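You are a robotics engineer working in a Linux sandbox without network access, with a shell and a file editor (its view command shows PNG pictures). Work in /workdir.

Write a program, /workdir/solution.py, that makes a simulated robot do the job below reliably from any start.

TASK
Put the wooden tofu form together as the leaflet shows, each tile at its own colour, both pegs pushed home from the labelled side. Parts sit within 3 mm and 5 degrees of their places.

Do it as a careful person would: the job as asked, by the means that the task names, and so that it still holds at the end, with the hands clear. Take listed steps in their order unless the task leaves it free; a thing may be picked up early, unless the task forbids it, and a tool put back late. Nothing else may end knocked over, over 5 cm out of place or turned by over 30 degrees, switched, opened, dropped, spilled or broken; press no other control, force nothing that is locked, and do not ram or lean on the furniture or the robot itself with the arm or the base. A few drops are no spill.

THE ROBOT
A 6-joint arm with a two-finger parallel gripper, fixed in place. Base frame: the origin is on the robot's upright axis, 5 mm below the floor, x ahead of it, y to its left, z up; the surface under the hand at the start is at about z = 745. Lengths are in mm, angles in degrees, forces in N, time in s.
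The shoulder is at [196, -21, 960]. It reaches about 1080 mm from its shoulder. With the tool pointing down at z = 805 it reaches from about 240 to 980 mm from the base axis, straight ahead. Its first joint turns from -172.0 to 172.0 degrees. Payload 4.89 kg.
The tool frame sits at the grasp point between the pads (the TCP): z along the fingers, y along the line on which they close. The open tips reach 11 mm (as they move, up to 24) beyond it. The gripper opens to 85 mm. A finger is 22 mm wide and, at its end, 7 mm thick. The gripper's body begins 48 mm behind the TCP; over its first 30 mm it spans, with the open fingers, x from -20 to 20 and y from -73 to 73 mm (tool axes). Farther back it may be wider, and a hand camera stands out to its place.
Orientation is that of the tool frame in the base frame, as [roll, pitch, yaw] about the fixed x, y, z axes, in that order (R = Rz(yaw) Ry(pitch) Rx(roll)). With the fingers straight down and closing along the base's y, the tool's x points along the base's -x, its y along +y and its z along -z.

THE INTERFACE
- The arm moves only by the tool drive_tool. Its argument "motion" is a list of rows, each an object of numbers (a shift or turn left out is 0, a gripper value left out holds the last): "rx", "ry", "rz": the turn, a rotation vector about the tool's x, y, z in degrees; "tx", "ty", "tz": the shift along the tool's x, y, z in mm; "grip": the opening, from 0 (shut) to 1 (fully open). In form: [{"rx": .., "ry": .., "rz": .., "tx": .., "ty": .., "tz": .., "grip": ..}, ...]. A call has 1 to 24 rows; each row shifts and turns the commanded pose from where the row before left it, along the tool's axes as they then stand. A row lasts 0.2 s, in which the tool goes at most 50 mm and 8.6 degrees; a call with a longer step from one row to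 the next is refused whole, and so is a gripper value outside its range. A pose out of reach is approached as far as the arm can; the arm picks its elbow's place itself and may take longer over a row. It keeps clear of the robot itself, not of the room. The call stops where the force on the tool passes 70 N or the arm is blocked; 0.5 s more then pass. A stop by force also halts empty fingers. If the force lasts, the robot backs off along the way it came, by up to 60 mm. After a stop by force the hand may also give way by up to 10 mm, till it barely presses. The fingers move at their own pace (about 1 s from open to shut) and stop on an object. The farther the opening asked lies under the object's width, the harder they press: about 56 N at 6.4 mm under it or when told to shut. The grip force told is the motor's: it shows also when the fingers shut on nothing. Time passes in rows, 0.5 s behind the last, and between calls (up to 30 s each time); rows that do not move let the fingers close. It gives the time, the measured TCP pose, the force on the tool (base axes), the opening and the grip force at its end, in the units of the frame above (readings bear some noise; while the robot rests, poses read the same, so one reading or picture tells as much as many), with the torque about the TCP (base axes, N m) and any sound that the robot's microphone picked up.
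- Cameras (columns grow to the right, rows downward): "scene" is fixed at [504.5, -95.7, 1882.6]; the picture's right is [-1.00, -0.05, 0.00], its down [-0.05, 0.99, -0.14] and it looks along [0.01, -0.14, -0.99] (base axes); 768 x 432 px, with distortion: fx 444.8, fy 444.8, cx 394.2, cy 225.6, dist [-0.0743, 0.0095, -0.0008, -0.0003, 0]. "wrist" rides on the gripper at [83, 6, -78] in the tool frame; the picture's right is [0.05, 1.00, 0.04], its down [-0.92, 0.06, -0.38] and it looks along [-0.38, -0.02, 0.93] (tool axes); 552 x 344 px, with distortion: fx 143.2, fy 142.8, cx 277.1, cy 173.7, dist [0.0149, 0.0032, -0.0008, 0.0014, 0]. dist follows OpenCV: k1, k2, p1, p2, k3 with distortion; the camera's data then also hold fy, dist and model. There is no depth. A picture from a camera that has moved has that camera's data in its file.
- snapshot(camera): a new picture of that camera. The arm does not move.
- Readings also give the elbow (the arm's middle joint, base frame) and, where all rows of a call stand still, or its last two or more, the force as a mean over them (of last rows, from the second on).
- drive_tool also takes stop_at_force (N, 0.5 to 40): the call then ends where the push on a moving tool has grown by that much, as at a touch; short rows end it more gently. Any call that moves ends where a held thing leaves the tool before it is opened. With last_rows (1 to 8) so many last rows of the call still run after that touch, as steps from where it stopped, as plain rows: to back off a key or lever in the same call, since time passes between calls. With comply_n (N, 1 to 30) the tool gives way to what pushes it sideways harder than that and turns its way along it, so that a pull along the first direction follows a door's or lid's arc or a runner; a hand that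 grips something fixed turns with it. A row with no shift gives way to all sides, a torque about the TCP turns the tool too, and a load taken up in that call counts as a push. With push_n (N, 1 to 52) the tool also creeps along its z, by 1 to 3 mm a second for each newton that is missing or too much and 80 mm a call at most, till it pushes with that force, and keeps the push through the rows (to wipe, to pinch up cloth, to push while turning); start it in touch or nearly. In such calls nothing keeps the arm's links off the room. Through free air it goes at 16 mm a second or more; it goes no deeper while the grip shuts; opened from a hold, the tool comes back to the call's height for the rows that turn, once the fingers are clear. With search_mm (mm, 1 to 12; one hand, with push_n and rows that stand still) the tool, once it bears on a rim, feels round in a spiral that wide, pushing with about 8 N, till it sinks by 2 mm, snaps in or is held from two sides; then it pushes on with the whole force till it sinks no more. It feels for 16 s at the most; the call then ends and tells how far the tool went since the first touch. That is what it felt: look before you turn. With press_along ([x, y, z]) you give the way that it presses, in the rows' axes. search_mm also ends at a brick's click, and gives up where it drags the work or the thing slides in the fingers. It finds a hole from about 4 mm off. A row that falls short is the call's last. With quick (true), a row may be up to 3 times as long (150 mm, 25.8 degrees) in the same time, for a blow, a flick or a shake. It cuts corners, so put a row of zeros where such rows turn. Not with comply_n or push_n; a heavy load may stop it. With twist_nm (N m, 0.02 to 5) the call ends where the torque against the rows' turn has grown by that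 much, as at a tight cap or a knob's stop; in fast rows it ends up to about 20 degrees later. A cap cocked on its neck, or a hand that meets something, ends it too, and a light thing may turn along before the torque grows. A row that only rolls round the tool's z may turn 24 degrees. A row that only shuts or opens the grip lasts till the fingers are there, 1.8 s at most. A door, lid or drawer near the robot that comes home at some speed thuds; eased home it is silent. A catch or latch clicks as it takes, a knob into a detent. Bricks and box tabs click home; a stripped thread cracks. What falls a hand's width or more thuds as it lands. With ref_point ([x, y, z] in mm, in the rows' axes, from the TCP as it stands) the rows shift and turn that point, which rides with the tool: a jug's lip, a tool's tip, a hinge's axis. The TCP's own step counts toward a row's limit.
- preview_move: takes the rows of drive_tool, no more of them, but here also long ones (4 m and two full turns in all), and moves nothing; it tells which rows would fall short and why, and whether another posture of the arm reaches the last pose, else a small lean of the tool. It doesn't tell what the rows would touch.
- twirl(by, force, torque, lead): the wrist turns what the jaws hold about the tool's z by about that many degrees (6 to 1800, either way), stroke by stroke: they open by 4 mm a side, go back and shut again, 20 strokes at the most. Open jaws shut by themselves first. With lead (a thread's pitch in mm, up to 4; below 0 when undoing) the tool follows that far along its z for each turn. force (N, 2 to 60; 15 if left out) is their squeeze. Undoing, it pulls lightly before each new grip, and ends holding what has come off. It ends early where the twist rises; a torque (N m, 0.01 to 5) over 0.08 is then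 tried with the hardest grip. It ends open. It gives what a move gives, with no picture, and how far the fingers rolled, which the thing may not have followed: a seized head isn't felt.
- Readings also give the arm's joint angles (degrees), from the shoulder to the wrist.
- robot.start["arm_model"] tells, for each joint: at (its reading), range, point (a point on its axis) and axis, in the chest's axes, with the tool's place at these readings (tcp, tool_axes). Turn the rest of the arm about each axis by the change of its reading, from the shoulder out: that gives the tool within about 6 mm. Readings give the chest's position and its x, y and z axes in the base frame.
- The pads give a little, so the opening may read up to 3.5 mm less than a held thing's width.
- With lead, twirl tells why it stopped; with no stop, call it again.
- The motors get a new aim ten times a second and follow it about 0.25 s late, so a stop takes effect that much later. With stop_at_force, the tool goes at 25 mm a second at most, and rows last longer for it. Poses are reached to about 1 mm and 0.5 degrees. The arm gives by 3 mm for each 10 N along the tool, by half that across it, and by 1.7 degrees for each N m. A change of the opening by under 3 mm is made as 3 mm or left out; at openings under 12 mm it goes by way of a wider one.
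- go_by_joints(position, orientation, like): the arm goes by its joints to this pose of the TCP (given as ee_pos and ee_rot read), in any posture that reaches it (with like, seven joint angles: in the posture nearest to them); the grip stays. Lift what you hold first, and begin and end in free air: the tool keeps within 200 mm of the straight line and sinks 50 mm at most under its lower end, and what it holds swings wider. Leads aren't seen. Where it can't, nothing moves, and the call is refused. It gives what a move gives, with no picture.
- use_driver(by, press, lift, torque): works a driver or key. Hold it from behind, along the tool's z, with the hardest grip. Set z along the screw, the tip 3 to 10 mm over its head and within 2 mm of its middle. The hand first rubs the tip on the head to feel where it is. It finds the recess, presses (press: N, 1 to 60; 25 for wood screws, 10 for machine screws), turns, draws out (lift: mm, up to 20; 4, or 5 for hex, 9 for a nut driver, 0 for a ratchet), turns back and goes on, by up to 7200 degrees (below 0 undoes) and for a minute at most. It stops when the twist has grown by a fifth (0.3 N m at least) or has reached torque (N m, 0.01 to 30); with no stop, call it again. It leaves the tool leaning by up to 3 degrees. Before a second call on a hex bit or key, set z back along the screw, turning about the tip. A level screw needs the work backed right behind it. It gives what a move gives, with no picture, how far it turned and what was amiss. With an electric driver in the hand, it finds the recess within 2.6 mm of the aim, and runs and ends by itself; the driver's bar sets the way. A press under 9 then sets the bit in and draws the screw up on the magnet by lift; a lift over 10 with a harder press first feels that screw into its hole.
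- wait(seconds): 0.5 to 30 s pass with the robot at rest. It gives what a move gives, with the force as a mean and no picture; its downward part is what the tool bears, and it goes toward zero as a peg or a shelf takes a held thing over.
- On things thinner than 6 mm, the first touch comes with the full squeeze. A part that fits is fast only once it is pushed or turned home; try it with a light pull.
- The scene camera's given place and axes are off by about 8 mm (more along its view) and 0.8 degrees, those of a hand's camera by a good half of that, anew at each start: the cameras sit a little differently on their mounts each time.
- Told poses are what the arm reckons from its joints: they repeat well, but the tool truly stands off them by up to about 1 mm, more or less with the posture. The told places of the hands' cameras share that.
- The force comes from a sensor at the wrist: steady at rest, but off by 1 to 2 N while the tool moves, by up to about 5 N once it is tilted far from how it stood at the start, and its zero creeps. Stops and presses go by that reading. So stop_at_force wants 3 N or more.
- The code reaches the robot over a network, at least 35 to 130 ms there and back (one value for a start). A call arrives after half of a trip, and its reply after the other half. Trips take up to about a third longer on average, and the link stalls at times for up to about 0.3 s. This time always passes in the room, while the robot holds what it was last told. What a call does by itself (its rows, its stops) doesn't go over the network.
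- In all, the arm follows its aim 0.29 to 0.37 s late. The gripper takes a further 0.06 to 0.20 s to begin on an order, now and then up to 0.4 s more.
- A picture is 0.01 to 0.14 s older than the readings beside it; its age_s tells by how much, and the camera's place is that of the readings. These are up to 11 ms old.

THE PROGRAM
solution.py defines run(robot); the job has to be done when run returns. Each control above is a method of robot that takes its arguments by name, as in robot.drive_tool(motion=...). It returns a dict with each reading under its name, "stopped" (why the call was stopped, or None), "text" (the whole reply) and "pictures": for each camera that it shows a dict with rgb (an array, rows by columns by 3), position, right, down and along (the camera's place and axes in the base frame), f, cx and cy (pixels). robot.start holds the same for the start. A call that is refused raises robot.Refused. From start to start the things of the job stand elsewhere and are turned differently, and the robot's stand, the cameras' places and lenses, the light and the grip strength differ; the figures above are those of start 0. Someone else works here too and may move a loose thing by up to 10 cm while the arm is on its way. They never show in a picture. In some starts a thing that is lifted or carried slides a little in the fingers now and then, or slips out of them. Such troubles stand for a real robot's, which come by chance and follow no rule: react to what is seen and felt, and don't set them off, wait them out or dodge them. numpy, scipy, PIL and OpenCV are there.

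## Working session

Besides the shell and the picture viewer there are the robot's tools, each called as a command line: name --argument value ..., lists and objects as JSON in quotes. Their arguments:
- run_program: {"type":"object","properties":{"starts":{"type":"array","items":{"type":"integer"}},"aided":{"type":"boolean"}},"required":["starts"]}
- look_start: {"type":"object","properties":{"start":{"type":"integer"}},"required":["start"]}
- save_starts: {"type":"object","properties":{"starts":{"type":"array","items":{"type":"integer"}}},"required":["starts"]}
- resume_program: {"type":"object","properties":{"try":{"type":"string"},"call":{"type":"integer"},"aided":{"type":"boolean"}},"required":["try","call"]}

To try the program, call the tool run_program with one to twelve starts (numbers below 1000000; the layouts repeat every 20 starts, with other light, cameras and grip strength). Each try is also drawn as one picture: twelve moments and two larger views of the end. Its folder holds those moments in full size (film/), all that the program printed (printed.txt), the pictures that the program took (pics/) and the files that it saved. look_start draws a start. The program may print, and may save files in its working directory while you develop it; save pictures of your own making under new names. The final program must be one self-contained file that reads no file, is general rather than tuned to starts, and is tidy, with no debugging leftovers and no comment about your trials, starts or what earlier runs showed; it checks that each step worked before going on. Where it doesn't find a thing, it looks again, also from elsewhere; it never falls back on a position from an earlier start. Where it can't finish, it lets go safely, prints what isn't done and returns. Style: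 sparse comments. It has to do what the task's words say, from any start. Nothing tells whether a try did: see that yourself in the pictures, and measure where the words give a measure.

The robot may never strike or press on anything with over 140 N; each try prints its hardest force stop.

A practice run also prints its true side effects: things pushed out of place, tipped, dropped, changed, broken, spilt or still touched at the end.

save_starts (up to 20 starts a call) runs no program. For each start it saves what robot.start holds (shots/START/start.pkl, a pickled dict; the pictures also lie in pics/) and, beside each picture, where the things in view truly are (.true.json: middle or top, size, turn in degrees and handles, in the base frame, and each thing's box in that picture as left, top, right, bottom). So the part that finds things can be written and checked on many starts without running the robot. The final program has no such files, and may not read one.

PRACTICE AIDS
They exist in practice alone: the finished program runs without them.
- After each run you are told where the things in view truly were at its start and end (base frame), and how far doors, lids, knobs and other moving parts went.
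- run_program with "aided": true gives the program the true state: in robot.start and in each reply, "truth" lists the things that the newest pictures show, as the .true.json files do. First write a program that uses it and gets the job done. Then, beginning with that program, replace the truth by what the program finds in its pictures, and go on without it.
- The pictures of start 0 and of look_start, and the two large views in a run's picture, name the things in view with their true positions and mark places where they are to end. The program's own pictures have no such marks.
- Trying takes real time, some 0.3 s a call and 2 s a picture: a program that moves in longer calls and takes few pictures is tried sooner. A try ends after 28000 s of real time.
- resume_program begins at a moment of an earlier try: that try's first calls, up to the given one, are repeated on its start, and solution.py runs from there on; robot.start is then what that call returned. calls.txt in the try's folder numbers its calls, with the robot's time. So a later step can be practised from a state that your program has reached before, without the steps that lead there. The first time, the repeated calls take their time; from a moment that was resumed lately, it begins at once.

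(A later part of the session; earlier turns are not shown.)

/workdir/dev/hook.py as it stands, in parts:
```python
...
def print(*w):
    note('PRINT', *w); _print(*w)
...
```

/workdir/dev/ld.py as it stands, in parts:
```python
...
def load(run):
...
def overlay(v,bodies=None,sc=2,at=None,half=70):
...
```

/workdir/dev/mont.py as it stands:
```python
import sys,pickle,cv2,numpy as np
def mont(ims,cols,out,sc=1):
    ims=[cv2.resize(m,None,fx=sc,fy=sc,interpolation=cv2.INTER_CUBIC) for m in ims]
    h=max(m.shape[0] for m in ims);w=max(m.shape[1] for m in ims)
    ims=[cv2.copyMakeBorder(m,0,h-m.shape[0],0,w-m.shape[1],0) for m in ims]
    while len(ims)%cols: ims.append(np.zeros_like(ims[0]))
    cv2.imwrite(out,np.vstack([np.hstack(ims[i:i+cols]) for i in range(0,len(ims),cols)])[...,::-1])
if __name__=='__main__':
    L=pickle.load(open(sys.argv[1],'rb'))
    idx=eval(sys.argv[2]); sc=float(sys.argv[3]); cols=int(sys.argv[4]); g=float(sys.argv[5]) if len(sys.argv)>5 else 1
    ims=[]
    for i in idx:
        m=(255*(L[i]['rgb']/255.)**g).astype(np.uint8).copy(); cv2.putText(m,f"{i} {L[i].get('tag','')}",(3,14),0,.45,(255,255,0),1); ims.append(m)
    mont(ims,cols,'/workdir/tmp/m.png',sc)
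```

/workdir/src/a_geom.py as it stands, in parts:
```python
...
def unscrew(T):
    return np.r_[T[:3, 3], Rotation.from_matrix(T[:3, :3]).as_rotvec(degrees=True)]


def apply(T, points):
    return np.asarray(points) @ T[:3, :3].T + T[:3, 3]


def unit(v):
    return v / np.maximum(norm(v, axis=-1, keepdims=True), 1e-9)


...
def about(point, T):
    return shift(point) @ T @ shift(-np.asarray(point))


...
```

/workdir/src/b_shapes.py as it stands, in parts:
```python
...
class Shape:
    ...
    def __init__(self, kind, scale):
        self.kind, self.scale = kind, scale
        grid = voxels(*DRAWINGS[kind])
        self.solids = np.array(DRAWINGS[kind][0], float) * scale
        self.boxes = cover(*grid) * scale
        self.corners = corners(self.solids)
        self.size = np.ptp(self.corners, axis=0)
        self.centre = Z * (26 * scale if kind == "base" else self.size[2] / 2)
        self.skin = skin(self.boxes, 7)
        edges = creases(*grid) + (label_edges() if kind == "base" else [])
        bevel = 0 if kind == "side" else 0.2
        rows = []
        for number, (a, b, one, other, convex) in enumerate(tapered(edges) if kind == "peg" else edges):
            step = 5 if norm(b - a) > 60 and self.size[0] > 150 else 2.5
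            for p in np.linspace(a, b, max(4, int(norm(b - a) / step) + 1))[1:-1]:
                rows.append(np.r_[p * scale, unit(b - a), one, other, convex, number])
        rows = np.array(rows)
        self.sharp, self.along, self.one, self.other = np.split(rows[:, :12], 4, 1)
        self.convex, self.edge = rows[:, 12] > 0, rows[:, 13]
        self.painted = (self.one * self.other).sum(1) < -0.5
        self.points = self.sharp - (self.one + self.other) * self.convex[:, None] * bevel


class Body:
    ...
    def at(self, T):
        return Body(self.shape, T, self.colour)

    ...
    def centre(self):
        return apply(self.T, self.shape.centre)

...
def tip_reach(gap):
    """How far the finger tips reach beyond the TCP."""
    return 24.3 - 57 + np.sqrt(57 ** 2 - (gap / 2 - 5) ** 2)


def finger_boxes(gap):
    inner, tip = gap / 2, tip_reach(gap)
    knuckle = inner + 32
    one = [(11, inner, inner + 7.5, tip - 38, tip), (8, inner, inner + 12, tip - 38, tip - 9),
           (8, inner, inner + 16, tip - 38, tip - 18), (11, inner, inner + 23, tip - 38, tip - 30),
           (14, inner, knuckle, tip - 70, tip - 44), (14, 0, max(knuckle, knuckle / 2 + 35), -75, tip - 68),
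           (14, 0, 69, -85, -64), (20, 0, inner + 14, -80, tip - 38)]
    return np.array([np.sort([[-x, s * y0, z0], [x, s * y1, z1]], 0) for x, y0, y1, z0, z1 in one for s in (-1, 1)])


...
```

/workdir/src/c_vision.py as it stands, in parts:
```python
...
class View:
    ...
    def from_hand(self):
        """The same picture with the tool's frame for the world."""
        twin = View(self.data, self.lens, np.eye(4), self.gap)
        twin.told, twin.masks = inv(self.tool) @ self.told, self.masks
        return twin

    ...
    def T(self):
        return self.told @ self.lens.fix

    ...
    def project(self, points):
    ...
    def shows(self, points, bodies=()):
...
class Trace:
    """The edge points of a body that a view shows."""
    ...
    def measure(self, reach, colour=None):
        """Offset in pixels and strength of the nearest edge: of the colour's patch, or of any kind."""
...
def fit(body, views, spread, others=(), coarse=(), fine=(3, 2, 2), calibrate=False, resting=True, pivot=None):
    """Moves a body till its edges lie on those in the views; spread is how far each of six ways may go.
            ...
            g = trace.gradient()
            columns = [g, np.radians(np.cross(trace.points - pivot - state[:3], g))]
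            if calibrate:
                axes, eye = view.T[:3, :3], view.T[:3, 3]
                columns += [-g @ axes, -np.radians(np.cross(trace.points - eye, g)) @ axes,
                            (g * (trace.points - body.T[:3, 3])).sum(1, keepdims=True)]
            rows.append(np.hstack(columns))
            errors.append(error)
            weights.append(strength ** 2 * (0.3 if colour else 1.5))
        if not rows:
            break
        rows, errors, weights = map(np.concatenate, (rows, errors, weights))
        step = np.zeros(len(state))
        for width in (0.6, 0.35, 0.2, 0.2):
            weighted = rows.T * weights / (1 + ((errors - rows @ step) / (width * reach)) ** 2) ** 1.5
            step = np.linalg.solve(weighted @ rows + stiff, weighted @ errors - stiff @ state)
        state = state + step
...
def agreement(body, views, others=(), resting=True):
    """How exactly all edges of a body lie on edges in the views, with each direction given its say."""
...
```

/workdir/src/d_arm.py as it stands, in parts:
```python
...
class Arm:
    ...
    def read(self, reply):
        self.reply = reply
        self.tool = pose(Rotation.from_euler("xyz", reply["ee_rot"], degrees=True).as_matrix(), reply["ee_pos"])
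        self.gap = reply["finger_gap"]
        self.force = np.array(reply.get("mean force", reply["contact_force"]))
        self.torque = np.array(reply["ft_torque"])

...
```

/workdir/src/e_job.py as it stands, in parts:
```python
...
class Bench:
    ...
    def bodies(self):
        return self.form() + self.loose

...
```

```bash
cd /workdir && grep " p\(34\|35\|48\|49\|69\|70\|71\|127\|128\|129\|130\|131\) " runs/011_start0/notes.txt | sed 's/\[ /[/g; s/ \]/]/g' | cut -c1-150 | cut -d' ' -f2- | grep -v "base"; cat > tmp/t.py <<'E'
exec(open('dev/ld.py').read().split("if __name__")[0])
V=load('011_start0')
mont([overlay(V[i],None,4,apply(V[i].tool,V[i].held.centre),65) for i in (34,49,69,70,128,129,130,137)],4,'tmp/o.png')
E
python3 tmp/t.py
```

```text
p34   held False | 0.73 [-0.03 0.4 0. -0. -0.] | 0.90 [-0.03 0.29 -0.29 -4.11 0.09] | 0.91 [-0.12 0.3 -0.1 -3.91 0.06] | 0.91 [-0.12 0.3 -0.1 -3.
p35   held True | 0.93 [0.05 0.07 -0. -0. 0.] | 0.92 [0.16 0.07 -0.19 -0.11 0.01] | 0.92 [0.16 0.07 -0.19 -0.12 0.01] | 0.92 [0.16 0.07 -0.19 -0.
p35   aligned [0.14 0.05 51.15] [0.14 0.05 51.15] [0. 0.]
p35   feel 0 [0.32 -0.35 41.45] [0.32 -0.35 41.45] [0.15 0. -0.35] [-0.01 0.03 0.02]
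p35   seated [-0.12 0.27 1.05] [-0.12 0.27 1.05] [0.4 -0.1 0.2] [0. 0.05 0.01]
p35   slid [-0.1 2.28 -0.4]
p48   held False | 0.77 [0.03 0.32 0. -0. -0.06] | 0.90 [-0.6 0.34 0.05 -3.22 -0.] | 0.90 [-0.6 0.34 0.04 -3.23 0.] | 0.90 [-0.59 0.34 0.04 -3.23
p49   held True | 0.90 [0.07 0.16 -0. 0. -0.04] | 0.93 [0.31 0.13 -0.34 0.18 -0.05] | 0.93 [0.31 0.13 -0.34 0.19 -0.05] | 0.93 [0.31 0.13 -0.34 0
p49   aligned [0.4 0. 57.26] [0.4 0. 57.26] [0. 0.]
p49   feel 0 [-0.42 1.99 0.97] [-0.42 1.99 0.97] [-0.55 -0.01 2.4] [0. -0.05 0.03]
p49   seated [-0.42 1.94 0.97] [-0.42 1.94 0.97] [-0.2 -0.4 1.] [0.05 -0.04 0.01]
p69   held False | 0.72 [-0.11 0.43 0. -0. 0.02] | 0.95 [-4.21 0.11 2.46 6.47 -0.05] | 0.95 [-4.21 0.12 2.49 6.45 -0.05] | 0.95 [-4.19 0.12 2.48 
p70   held True | 0.96 [-0.09 0.05 -0. -0. 0.08] | 0.98 [0.46 0.01 0.38 -1.91 0.02] | 0.98 [0.46 0.01 0.37 -1.92 0.02] | 0.98 [0.46 0.01 0.38 -1.
p70   aligned [-0.06 0.2 52.15] [0.02 0.03 56.72] [0. 0.]
p70   feel 0 [-0.35 -1.17 23.03] [-0.2 -1.27 26.72] [-1.6 1.7 0.4] [0. -0.12 -0.03]
p70   aligned [-0.49 0.45 26.43] [-0.31 0.29 30.89] [-0.24 0.22]
p70   feel 1 [-0.29 0.01 23.05] [-0.14 -0.08 26.41] [-1.6 1.3 -1.1] [0.01 -0.11 -0.02]
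p70   aligned [0.47 -0.08 26.1] [0.61 -0.29 31.22] [0.04 -0.45]
p70   feel 2 [0.57 -1.8 23.14] [0.74 -1.94 27.27] [-1.8 1.5 -2.] [-0.02 -0.12 -0.01]
p71   held True | 0.98 [-0.01 0. -0. -0. 0.08] | 0.99 [0.82 -0.01 -0.04 -2.11 0.02] | 0.99 [0.82 -0.01 -0.04 -2.11 0.02] | 0.99 [0.83 -0.01 -0.04
p71   aligned [0.43 0.5 24.63] [0.62 0.29 29.75] [0.34 0.44]
p71   feel 3 [0.41 0.64 23.53] [0.61 0.44 28.65] [-1.3 1.2 -0.2] [-0.02 -0.12 -0.03]
p71   aligned [-0.73 0.14 24.99] [-0.55 -0.06 30.01] [-0.63 -0.11]
p71   feel 4 [-0.79 0.06 23.19] [-0.61 -0.14 28.21] [-1.5 0.7 -0.9] [0.07 -0.08 -0.03]
p71   aligned [0.64 -0.49 25.19] [0.84 -0.69 30.21] [0.6 -0.38]
p71   feel 5 [0.66 -0.22 23.09] [0.84 -0.42 28.11] [-1.5 1.8 -0.8] [0. -0.17 -0.02]
p127   pre-grasp 1.00 [vs truth [-0.05 1.16 0.23] y0.1 t0/0]
p127   at grasp [0.17 -0.2 -0.32 -0.1 0.2 0.36]
p127   gap 16.80 16.83 55.70 [0.25 -1.02 0.73]
p128   held True | 0.73 [0.06 0.1 0. 0. -0.05] | 0.72 [0.2 0.21 -0.32 1.28 0.] | 0.73 [0.11 0.15 -0.08 1.08 0.] | 0.73 [0.12 0.15 -0.11 1.05 0.]
p129   held True | 0.77 [0.04 0.04 0. 0. -0.05] | 0.77 [0.12 0.09 -0.13 0.68 -0.02] | 0.77 [0.13 0.09 -0.16 0.67 -0.02] | 0.77 [0.13 0.09 -0.16 
p129   touch [0.08 -43.12 -4.33] [0.4 -0.3 2.1]
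p129   pushed [0.37 -39.83 -4.02] [0. -0.6 1.1] stopped in row 5: the force on the tool changed by as much as was asked; the commanded pose now 
p130   held True | 0.69 [0.01 0.05 0. -0. -0.04] | 0.67 [0.05 -0. 0.01 -0.68 -0.05] | 0.66 [0.17 0.02 -0.14 -0.64 -0.04] | 0.66 [0.19 0.03 -0.2 
p130   seen [0.45 -40.42 -4.03]
p131   held True | 0.77 [0.02 0. -0. 0. -0.06] | 0.78 [0.13 0.07 -0.24 0.65 -0.03] | 0.78 [0.13 0.07 -0.23 0.67 -0.03] | 0.78 [0.12 0.07 -0.23 0
p131   touch [-0.23 -42.73 -4.1] [0.2 -1.1 1.3]
p131   pushed [-0.07 -39.74 -3.9] [0.4 -0.9 1.3] stopped in row 5: the force on the tool changed by as much as was asked; the commanded pose now
```

View /workdir/tmp/o.png

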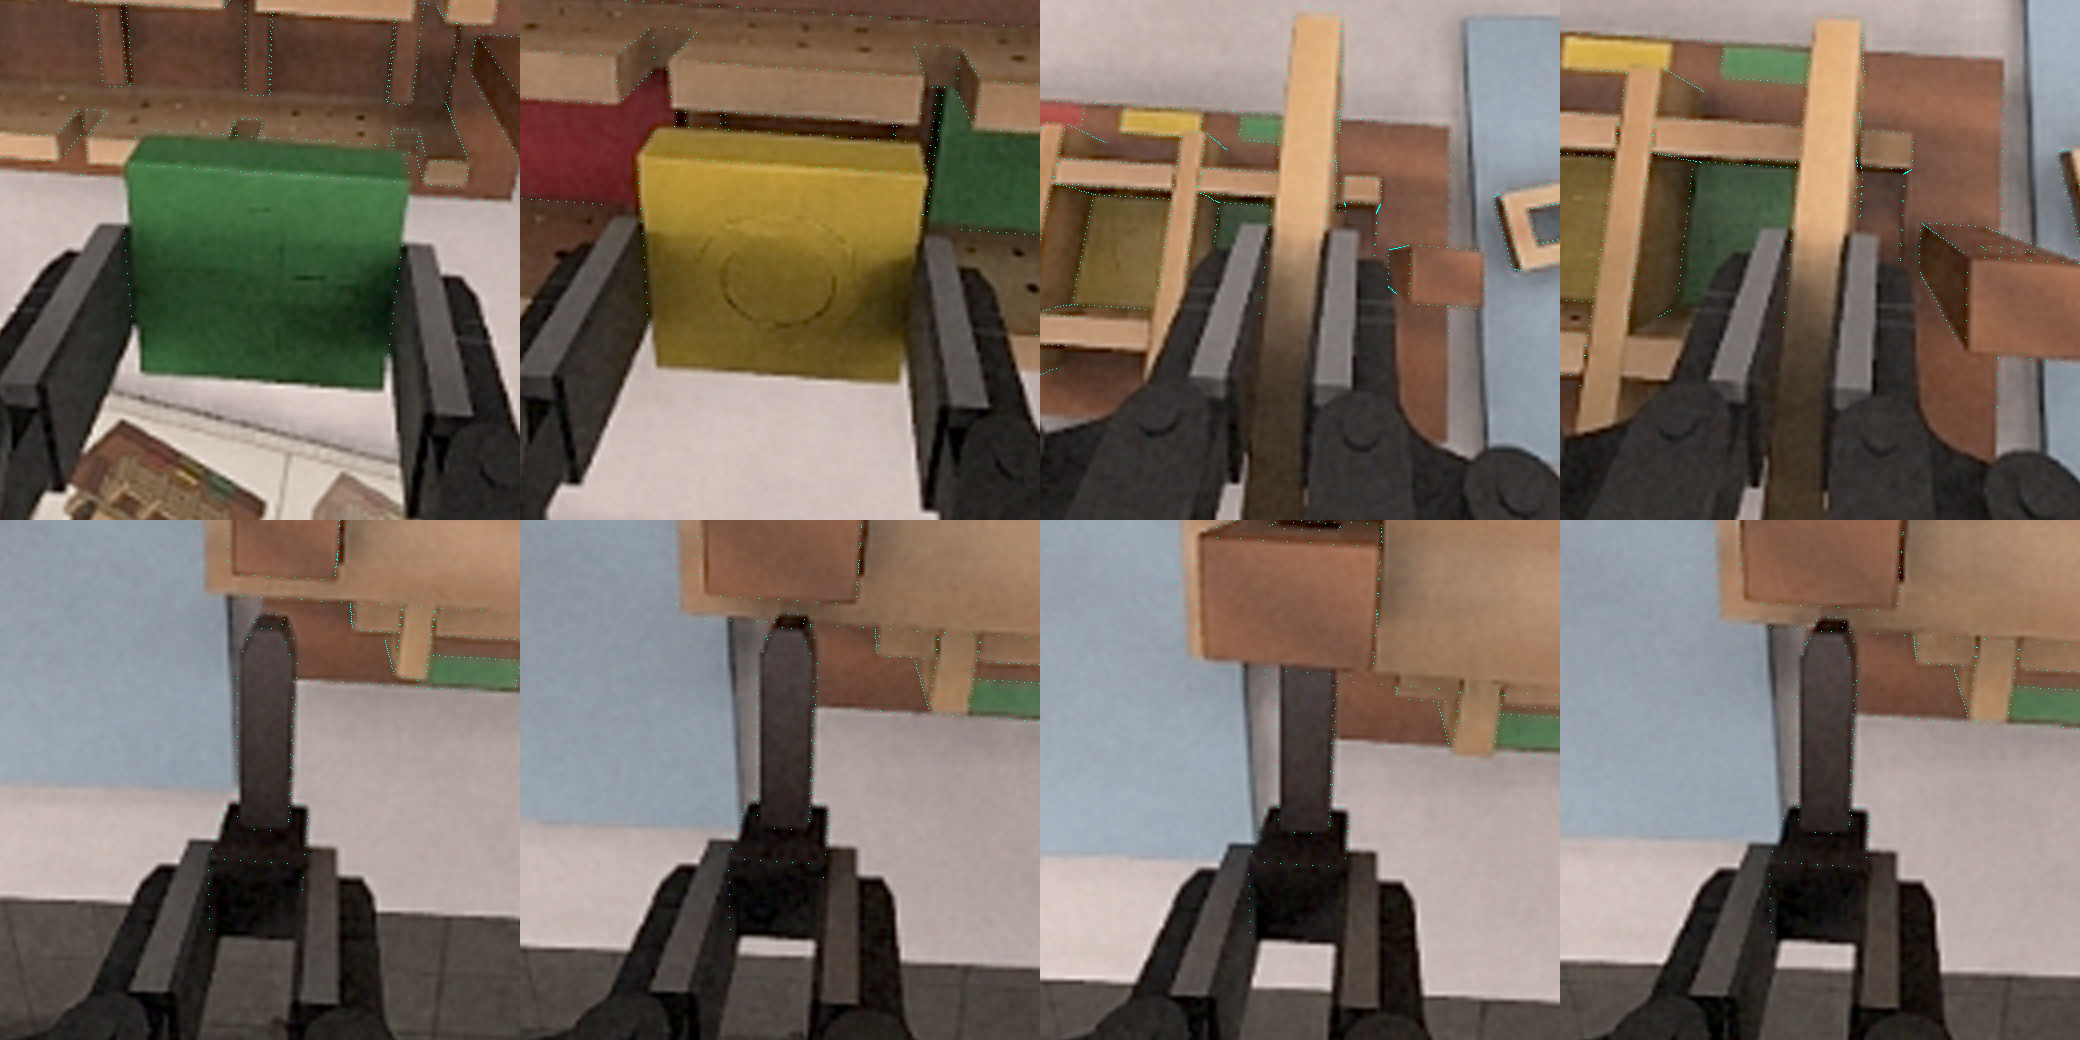

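```bash
cd /workdir && cat > tmp/t.py <<'E'
exec(open('dev/ld.py').read().split("if __name__")[0])
out=[]
for r in ('011_start0','011_start16'):
    V=load(r)
    for kind in ('peg','tile'):
        c=[]
        for i,v in enumerate(V):
            for b in v.bodies:
                if b.kind==kind and b.foot<v.bodies[0].foot+15 and v.shows(b.centre[None]+np.eye(3)*15,[x for x in v.bodies if x is not b]).all():
                    e=apply(inv(b.T),v.T[:3,3]);px=norm(np.diff(v.project(apply(b.T,[[0,0,0],[0,0,9]])),axis=0))*(abs(unit(e[:2])[0])**2 if kind=='peg' else 1)
                    c.append((px,i,b))
        for px,i,b in sorted(c,key=lambda x:-x[0])[:4 if kind=='peg' else 2]:
            m=overlay(V[i],[],7,b.centre,24 if r[-2]=='t' else 34);out.append(cv2.resize(m,(400,400)));print(r,kind,i,round(px,1))
mont(out,4,'tmp/o.png')
E
python3 tmp/t.py; grep "touch\|pushed" runs/011_start16/notes.txt | cut -c1-80 | head -4; grep -c feel runs/011_start16/notes.txt
```

```text
011_start0 peg 19 7.3
011_start0 peg 26 5.2
011_start0 peg 119 3.9
011_start0 peg 25 3.7
011_start0 tile 40 4.6
011_start0 tile 33 4.4
011_start16 peg 37 9.8
011_start16 peg 19 8.4
011_start16 peg 17 6.2
011_start16 peg 36 6.1
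011_start16 tile 21 8.7
011_start16 tile 50 7.4
1274s p128   touch [ -0.17 -40.48 -3.73] [-1.9 -0.8 2.5]
1276s p128   pushed [ -0.29 -36.9 -3.13] [-2.6 -1.4 2. ] stopped in row 5: the f
1284s p130   touch [ -0.17 -40.81 -4.08] [-2.2 -0.7 2.6]
1286s p130   pushed [ 0.45 -36.5 -3.08] [-2.2 -0.5 2.2] stopped in row 5: the fo
30
```

View /workdir/tmp/o.png

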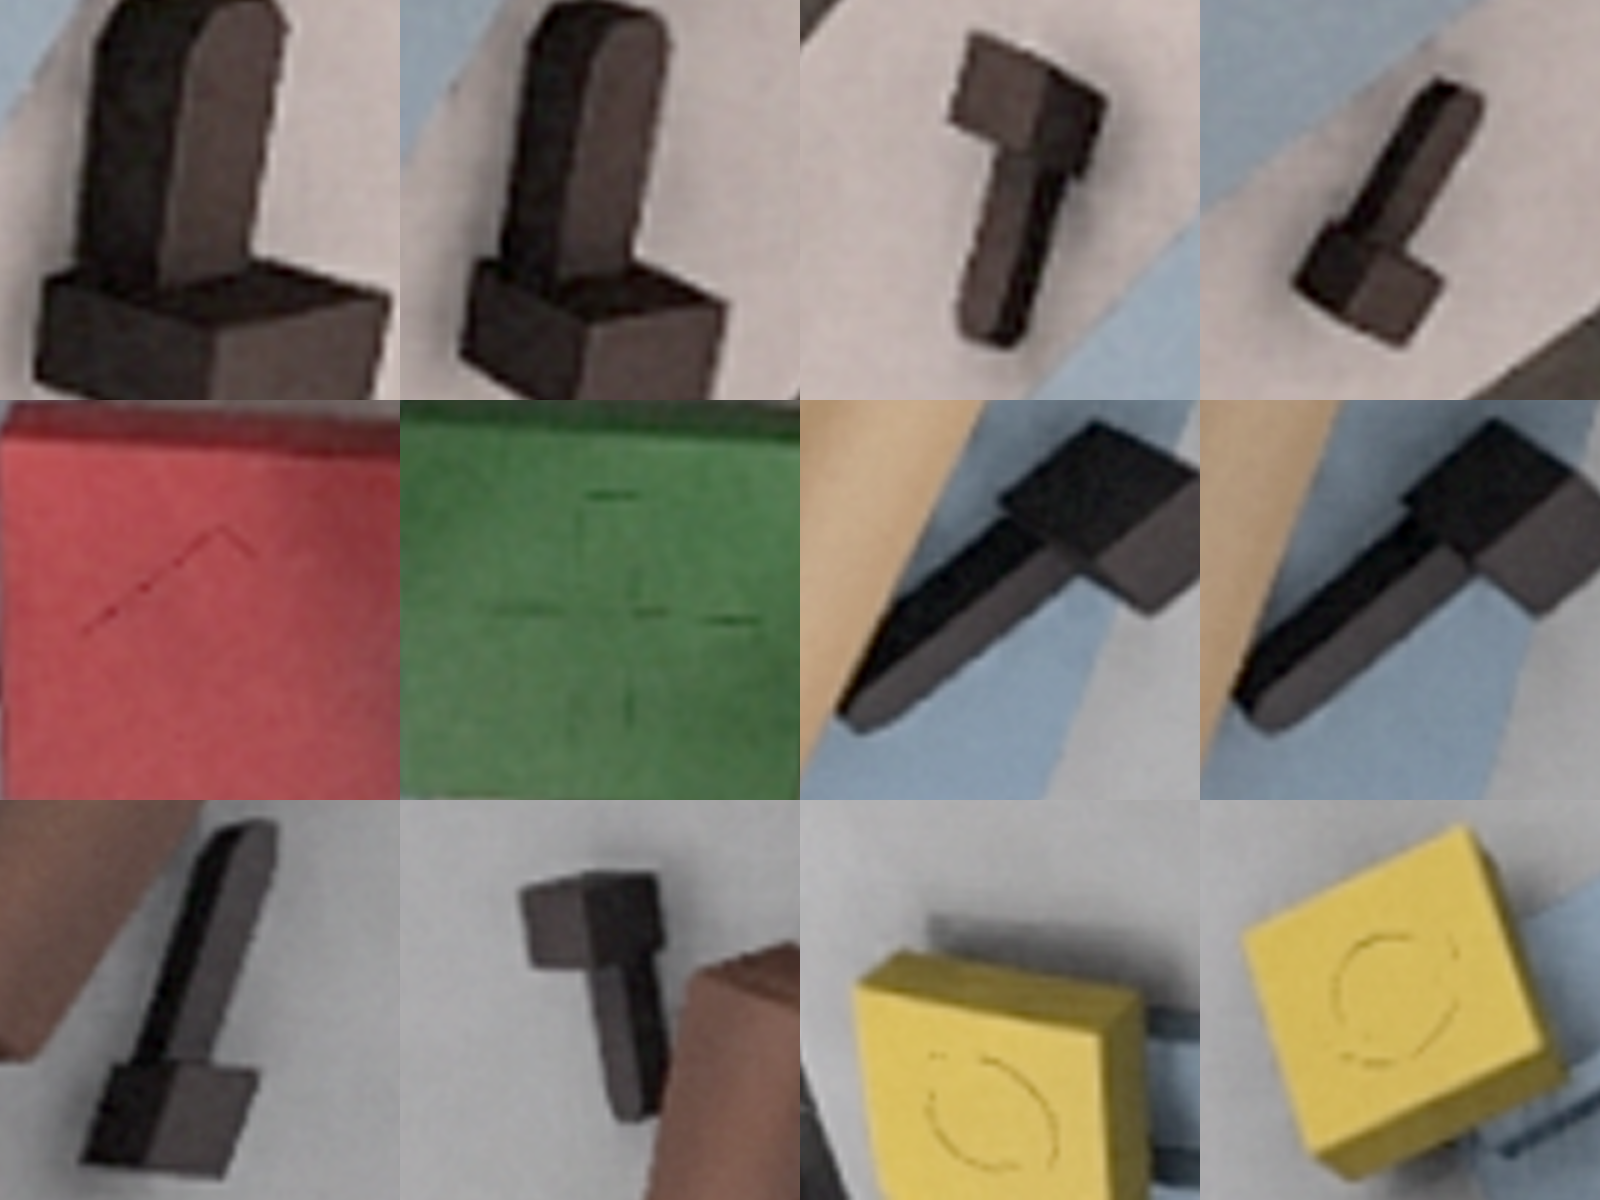

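```bash
cd /workdir && cat > tmp/t.py <<'E'
exec(open('dev/ld.py').read().split("if __name__")[0])
def edges(v,H):
    t=Trace(v.from_hand(),H,[],False,False);e,s=t.measure(4);sh=H.shape
    for k in np.unique(sh.edge[t.index]):
        m=(sh.edge[t.index]==k)&(s>.2)
        if m.sum()>1: print('    ',apply(H.T,sh.sharp[t.index][m].mean(0)).round(),m.sum(),np.round([np.median(x) for x in np.array_split(e[m],2)],2))
for r,I in (('011_start0',(48,69,84)),):
    V=load(r)
    for i in I: print(r,i,V[i].held.kind,V[i].gap);edges(V[i],V[i].held)
f=lambda i:cv2.resize((255*(V[i].image/255)**.6).astype(np.uint8)[130:270,215:325],None,fx=5,fy=5,interpolation=cv2.INTER_CUBIC)
mont([f(129),f(130),f(131)],3,'tmp/o.png')
E
python3 tmp/t.py; grep "held False" runs/011_start*/notes.txt | sed 's/\[ /[/g; s/ \]/]/g'| cut -c10-150; grep " p\(8[4-9]\|9[0-4]\) " runs/011_start0/notes.txt | grep "feel\|held" | sed 's/\[ /[/g; s/ \]/]/g' | cut -c6-95 | tail -24
```

```text
011_start0 48 tile 50.9
     [  5. -26.  15.] 14 [-0.49 -0.91]
     [ 5. 26. 15.] 14 [ 0.39 -0.06]
     [26. -0. 27.] 18 [-0.79 -0.87]
     [26. -0. 15.] 18 [0.2  0.28]
     [ 26. -26.  21.] 3 [-0.69 -0.63]
     [26. 26. 21.] 3 [0.06 0.27]
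011_start0 69 cross 10.4
     [22. -5. 30.] 24 [-0.03 -0.85]
     [12.  5. 21.] 2 [0.71 0.22]
     [45.  0. 53.] 3 [-1.11 -1.29]
011_start0 84 cross 10.4
     [12.  5. 22.] 2 [0.03 1.69]
     [22. -5. 31.] 24 [-0.63 -0.02]
     [45. -0. 54.] 3 [-0.4  -0.39]
start0/notes.txt:223s p34   held False | 0.73 [-0.03 0.4 0. -0. -0.] | 0.90 [-0.03 0.29 -0.29 -4.11 0.09] | 0.91 [-0.12 0.3 -0.1 -3.91 0.06] 
start0/notes.txt:304s p41   held False | 0.71 [0.14 0.34 0. -0. 0.01] | 0.84 [0.1 0.25 -0.46 -4.22 0.09] | 0.84 [0.11 0.25 -0.48 -4.22 0.09] 
start0/notes.txt:389s p48   held False | 0.77 [0.03 0.32 0. -0. -0.06] | 0.90 [-0.6 0.34 0.05 -3.22 -0.] | 0.90 [-0.6 0.34 0.04 -3.23 0.] | 0
start0/notes.txt:601s p69   held False | 0.72 [-0.11 0.43 0. -0. 0.02] | 0.95 [-4.21 0.11 2.46 6.47 -0.05] | 0.95 [-4.21 0.12 2.49 6.45 -0.05
start0/notes.txt:899s p84   held False | 0.86 [-0.17 0.36 -0. -0. 0.05] | 0.97 [-3.74 0.12 2.73 7.08 -0.05] | 0.97 [-3.75 0.12 2.73 7.09 -0.0
start16/notes.txt:454s p59   held False | 0.76 [-0.17 -0.1 0. -0. 0.02] | 0.87 [-0.22 -0.04 -0.48 -2.5 -0.05] | 0.87 [-0.22 -0.04 -0.48 -2.5 
start16/notes.txt:600s p74   held False | 0.77 [0.05 0.05 -0. 0. -0.07] | 0.87 [0.64 0.07 0.44 1.58 -0.17] | 0.87 [0.64 0.07 0.44 1.57 -0.17]
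start16/notes.txt:760s p88   held False | 0.80 [-0.03 -0. 0. -0. 0.05] | 0.93 [-3.55 0.02 5.41 5.62 0.11] | 0.83 [-2.41 -0.47 -1.8 9.27 -0.1]
start16/notes.txt:898s p92   held False | 0.79 [0.07 0.03 -0. 0. 0.04] | 0.99 [0.2 -0.01 -0.94 3.26 -0.03] | 0.99 [0.22 -0.01 -0.99 3.23 -0.0
 p89   held True | 0.99 [0.01 -0.03 -0. -0. 0.06] | 0.99 [0.66 -0.01 -0.26 -1.49 0.01] | 0
 p89   feel 12 [-1.06 -1.12 23.51] [-0.89 -1.28 28.1] [-2.1 1.1 -1.7] [-0.05 -0.1 -0.03]
 p89   feel 13 [1.13 0.04 23.83] [1.12 -0.11 28.09] [-1.1 1.7 -1.3] [0.06 -0.2 -0.13]
 p89   feel 14 [-0.49 0.97 24.04] [-0.57 0.79 28.74] [-2. 0.5 -1.9] [0.02 -0.05 -0.04]
 p90   held True | 0.98 [0.01 -0. 0. -0. 0.06] | 0.98 [0.57 -0.01 -0.05 -1.39 0.01] | 0.98
 p90   feel 15 [-0.24 -1.81 23.7] [-0.16 -1.95 27.97] [-2.3 1.3 -0.6] [0.01 -0.17 -0.08]
 p90   feel 16 [0.83 1.14 24.32] [1.11 0.97 29.02] [-1.1 1.3 -1.5] [0.02 -0.16 -0.08]
 p90   feel 17 [-1.3 1.23 24.09] [-1.18 1. 29.45] [-4.6 -0.9 -0.5] [-0.11 -0.04 -0.05]
 p91   held True | 0.98 [0. -0.05 -0. -0. 0.] | 0.98 [0.23 -0.02 -0.41 -0.31 -0.] | 0.98 [
 p91   feel 18 [0.15 -0.46 27.84] [0.27 -0.69 33.31] [-2. 1.2 -1.5] [-0.02 -0.18 -0.08]
 p91   feel 19 [0.01 1.31 24.37] [-0.03 1.06 29.95] [-1.8 1. -1.6] [0.01 -0.13 -0.06]
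 p91   feel 20 [-1.05 -1. 24.15] [-1.07 -1.21 29.3] [-1.2 1. -0.6] [0.02 -0.06 -0.03]
 p92   held True | 0.98 [0.01 -0.01 0. 0. 0.] | 0.98 [0.11 -0. -0.07 -0.22 -0.] | 0.98 [0.
 p92   feel 21 [1.36 0.31 24.09] [1.62 0.12 29.02] [0.9 2.9 -0.9] [0.15 -0.24 -0.13]
 p92   feel 22 [-2.09 1.11 24.19] [-2.02 0.89 29.44] [-2.2 1.1 -0.7] [-0.05 -0.11 -0.06]
 p92   feel 23 [0.43 -1.53 23.59] [0.54 -1.73 28.52] [-0.4 2.4 -1.7] [0.1 -0.2 -0.1]
 p93   held True | 0.97 [-0.01 0.04 0. -0. 0.05] | 0.98 [0.32 0.01 0.31 -1.11 0.01] | 0.98
 p93   feel 24 [0.78 0.98 24.28] [0.91 0.77 29.43] [-1.1 1.8 -0.3] [0. -0.1 -0.05]
 p93   feel 25 [-1.88 -0.68 23.87] [-1.85 -0.86 28.58] [-2.3 0.7 -1.2] [0.04 -0.11 -0.08]
 p93   feel 26 [2.12 -0.52 23.91] [1.4 -0.75 29.17] [-1.7 1.3 -1.1] [0.01 -0.16 -0.07]
 p94   held True | 0.94 [0. 0.05 0. -0. 0.04] | 0.95 [0.37 0.01 0.26 -1.16 0.01] | 0.95 [0
 p94   feel 27 [-0.93 0.85 24.13] [-0.88 0.68 28.84] [-2.1 1.4 -1.4] [0. -0.14 -0.05]
 p94   feel 28 [-0.41 -1.85 19.93] [-0.37 -1.95 23.44] [-2.6 1.8 -1.8] [0. -0.15 -0.05]
 p94   feel 29 [-0.28 0.6 21.48] [-0.19 0.59 20.14] [-3.23 4.37 1.04] [0.1 0.02 -0.03]
```

View /workdir/tmp/o.png

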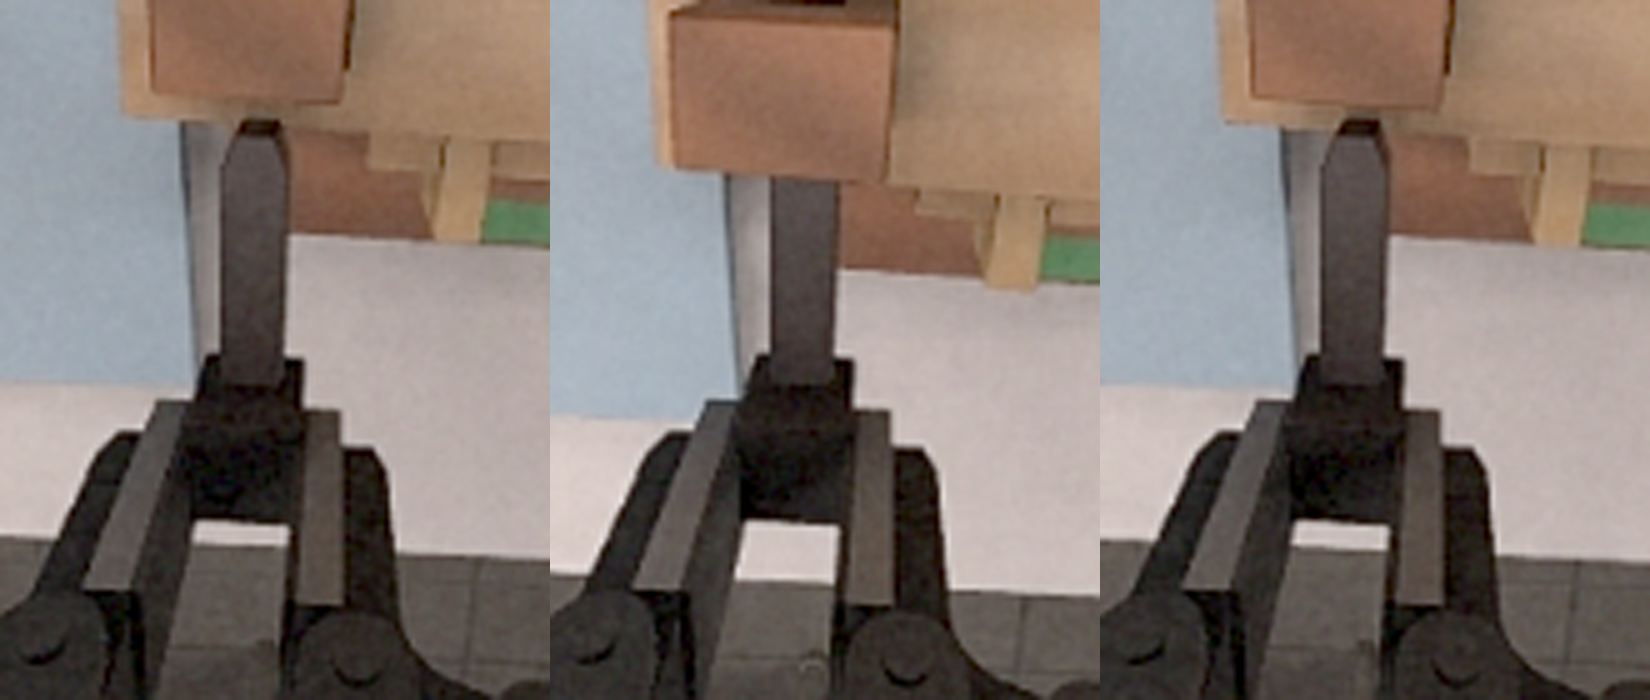

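```bash
cd /workdir
python3 - <<'E'
p='src/b_shapes.py';s=open(p).read()
s=s.replace('''           (14, 0, 69, -85, -64), (20, 0, inner + 14, -80, tip - 38)]''','''           (14, 0, 69, -85, -64), (20, min(inner, 0.6 * inner + 3), inner + 14, -36, tip - 38),
           (20, min(inner, 6), inner + 14, -48, -36), (20, 0, inner + 14, -80, -48)]''')
open(p,'w').write(s)
p='src/c_vision.py';s=open(p).read()
s=s.replace('''            weights.append(strength ** 2 * (0.3 if colour else 1.5))''','''            _, edge, points = np.unique(body.shape.edge[trace.index], return_inverse=True, return_counts=True)
            weights.append(strength ** 2 * (0.6 if colour else 3) / (1 + points[edge] / 12))''')
open(p,'w').write(s)
p='src/b_shapes.py';s=open(p).read()
s=s.replace('''            step = 5 if norm(b - a) > 60 and self.size[0] > 150 else 2.5
''','''            step = np.clip(norm(b - a) / 20, 1.7, 5)
''')
open(p,'w').write(s)
E
cat > tmp/t.py <<'E'
exec(open('dev/ld.py').read().split("if __name__")[0])
for r in ('008','011_start0','011_start16'):
  V=load(r);n=0
  for i,v in enumerate(V):
    if not v.held: n=0;continue
    if n==0: H=v.held
    n+=1
    if n>2 or abs(H.T[2,2])<.9: continue
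    hand=[v.from_hand()];o=[b.at(inv(v.tool)@b.T) for b in v.bodies];pads=Z*(tip_reach(v.gap)-8);op=dict(resting=False,pivot=pads,others=o)
    F=(fit(H,hand,[.7,.5,.02,.02,.02,.4],**op),fit(H,hand,[3,.5,4,.02,1,.4],fine=(5,4,3,2,2),**op),fit(H,hand,[8,.5,8,.02,12,.4],coarse=(16,10,6,3),**op))
    print(i,H.kind,' | '.join(f"{agreement(f,hand,o,False):.2f} "+' '.join(f'{x:.1f}' for x in unscrew(about(-pads,f.T@inv(H.T)))[k]) for f,k in zip(F,([0,1],[0,2,4],[0,2,4]))))
E
python3 tmp/t.py
```

```text
20 side 0.78 -0.1 0.1 | 0.79 -0.2 -0.2 0.1 | 0.79 -0.2 -0.2 0.2
21 side 0.55 -0.0 0.4 | 0.69 -0.1 3.0 0.1 | 0.70 -0.1 3.0 -0.0
20 side 0.87 -0.5 0.2 | 0.87 -0.5 -0.2 -0.0 | 0.87 -0.5 -0.2 -0.0
21 side 0.80 -0.4 0.2 | 0.81 -0.5 -0.2 -0.0 | 0.81 -0.5 -0.2 -0.0
27 side 0.83 -0.6 0.2 | 0.86 -0.7 -0.3 0.1 | 0.86 -0.7 -0.3 0.1
28 side 0.80 -0.5 0.2 | 0.82 -0.6 -0.3 0.0 | 0.83 -0.6 -0.3 0.0
34 tile 0.82 -0.3 0.4 | 0.93 -0.4 0.8 -1.2 | 0.93 -0.5 1.0 -1.8
35 tile 0.87 -0.3 0.3 | 0.95 -0.2 0.6 -1.2 | 0.95 -0.3 0.8 -1.7
41 tile 0.82 -0.4 0.3 | 0.92 -0.3 0.6 -1.5 | 0.93 -0.4 0.8 -2.1
42 tile 0.79 -0.3 0.2 | 0.90 -0.0 0.4 -1.4 | 0.92 -0.1 0.6 -1.9
48 tile 0.83 0.0 0.3 | 0.88 -0.5 0.7 -0.6 | 0.88 -0.6 0.8 -0.7
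49 tile 0.90 -0.0 0.4 | 0.93 -0.3 0.4 -0.5 | 0.93 -0.3 0.5 -0.6
55 cross 0.90 -0.3 0.4 | 0.94 -0.5 0.4 -0.1 | 0.94 -0.6 0.4 -0.1
56 cross 0.82 -0.2 0.4 | 0.83 0.0 -0.7 0.1 | 0.83 -0.1 -0.0 0.3
62 cross 0.90 -0.5 0.4 | 0.90 -0.3 -0.7 0.2 | 0.90 -0.3 -0.5 0.2
63 cross 0.84 -0.5 0.3 | 0.85 -0.5 -0.1 0.3 | 0.85 -0.5 -0.1 0.4
100 block 0.81 -0.5 0.3 | 0.83 -1.0 0.7 0.2 | 0.81 -0.1 0.2 -1.1
101 block 0.83 -0.5 0.4 | 0.85 -1.1 0.8 0.4 | 0.80 -0.4 0.4 -0.7
107 block 0.80 -0.2 0.4 | 0.85 -0.8 0.8 0.2 | 0.85 -0.9 0.8 0.3
108 block 0.85 -0.3 0.4 | 0.89 -0.9 0.9 0.3 | 0.89 -0.9 0.9 0.3
114 block 0.84 -0.6 0.2 | 0.87 -1.1 0.6 0.1 | 0.87 -1.2 0.7 0.3
115 block 0.82 -0.7 0.4 | 0.85 -1.3 0.9 0.4 | 0.51 4.1 -0.2 -1.4
121 bar 0.82 -0.2 0.2 | 0.84 -0.4 -0.6 0.1 | 0.84 -0.4 -0.6 0.1
122 bar 0.84 -0.2 0.2 | 0.84 -0.3 -0.5 0.0 | 0.84 -0.3 -0.5 0.1
128 peg 0.76 0.3 0.1 | 0.77 -0.1 0.7 0.1 | 0.78 0.0 0.6 2.0
129 peg 0.79 0.3 0.1 | 0.77 -0.1 0.7 0.1 | 0.77 -0.1 0.7 0.5
20 side 0.74 -0.1 -0.2 | 0.84 -0.2 -0.7 0.3 | 0.84 -0.2 -0.7 0.4
21 side 0.73 -0.1 -0.2 | 0.84 -0.2 -0.7 0.4 | 0.83 -0.2 -0.6 0.4
38 side 0.72 -0.1 -0.2 | 0.82 -0.2 -0.6 0.2 | 0.82 -0.2 -0.6 0.2
39 side 0.73 -0.1 -0.1 | 0.85 -0.2 -0.6 0.3 | 0.82 0.2 -1.0 0.6
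45 tile 0.80 0.4 -0.2 | 0.80 0.2 0.3 -0.3 | 0.80 -0.4 0.1 1.4
46 tile 0.80 0.3 -0.2 | 0.84 0.1 0.4 -0.3 | 0.85 0.0 0.5 -0.4
52 tile 0.82 -0.0 -0.2 | 0.82 0.0 -0.1 -0.0 | 0.86 -0.3 -0.4 1.5
53 tile 0.80 0.0 -0.2 | 0.83 0.2 -0.3 0.1 | 0.82 0.3 -0.3 0.2
59 tile 0.79 -0.5 -0.2 | 0.86 -0.3 0.1 -0.8 | 0.87 -0.4 0.2 -1.0
60 tile 0.84 -0.4 -0.2 | 0.89 -0.2 -0.1 -0.7 | 0.89 -0.2 -0.0 -0.9
66 cross 0.84 0.1 -0.2 | 0.85 0.2 -0.2 0.1 | 0.85 0.2 -0.2 0.1
67 cross 0.75 0.1 -0.1 | 0.76 0.4 -0.5 0.3 | 0.77 1.0 -1.4 0.9
73 cross 0.84 0.1 -0.2 | 0.84 0.2 -0.0 0.2 | 0.83 0.2 -0.0 0.2
74 cross 0.74 0.1 -0.1 | 0.85 1.1 -1.3 1.1 | 0.85 1.3 -1.5 1.2
99 block 0.76 -0.1 -0.3 | 0.76 -0.4 0.5 0.3 | 0.76 -0.5 0.6 0.5
100 block 0.84 -0.0 -0.3 | 0.85 -0.4 0.6 0.2 | 0.85 -0.5 0.7 0.4
106 block 0.83 -0.0 -0.2 | 0.83 -0.2 0.4 -0.1 | 0.83 -0.2 0.4 -0.2
107 block 0.86 -0.0 -0.3 | 0.84 -0.3 0.6 0.1 | 0.84 -0.3 0.6 0.1
113 block 0.75 0.2 -0.1 | 0.76 -0.0 0.4 -0.1 | 0.76 -0.0 0.4 -0.1
114 block 0.81 0.2 -0.2 | 0.80 -0.1 0.7 -0.0 | 0.59 1.2 -0.3 4.2
120 bar 0.73 -0.3 -0.2 | 0.80 -0.4 -0.8 -0.0 | 0.80 -0.4 -0.8 -0.0
121 bar 0.75 -0.3 -0.1 | 0.78 -0.4 -0.5 0.0 | 0.78 -0.4 -0.5 0.0
127 peg 0.76 -0.5 0.1 | 0.77 -1.2 1.0 -0.6 | 0.73 -1.2 0.9 -0.7
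128 peg 0.65 -0.5 0.1 | 0.65 -0.9 0.4 0.2 | 0.65 -1.1 0.6 0.5
```

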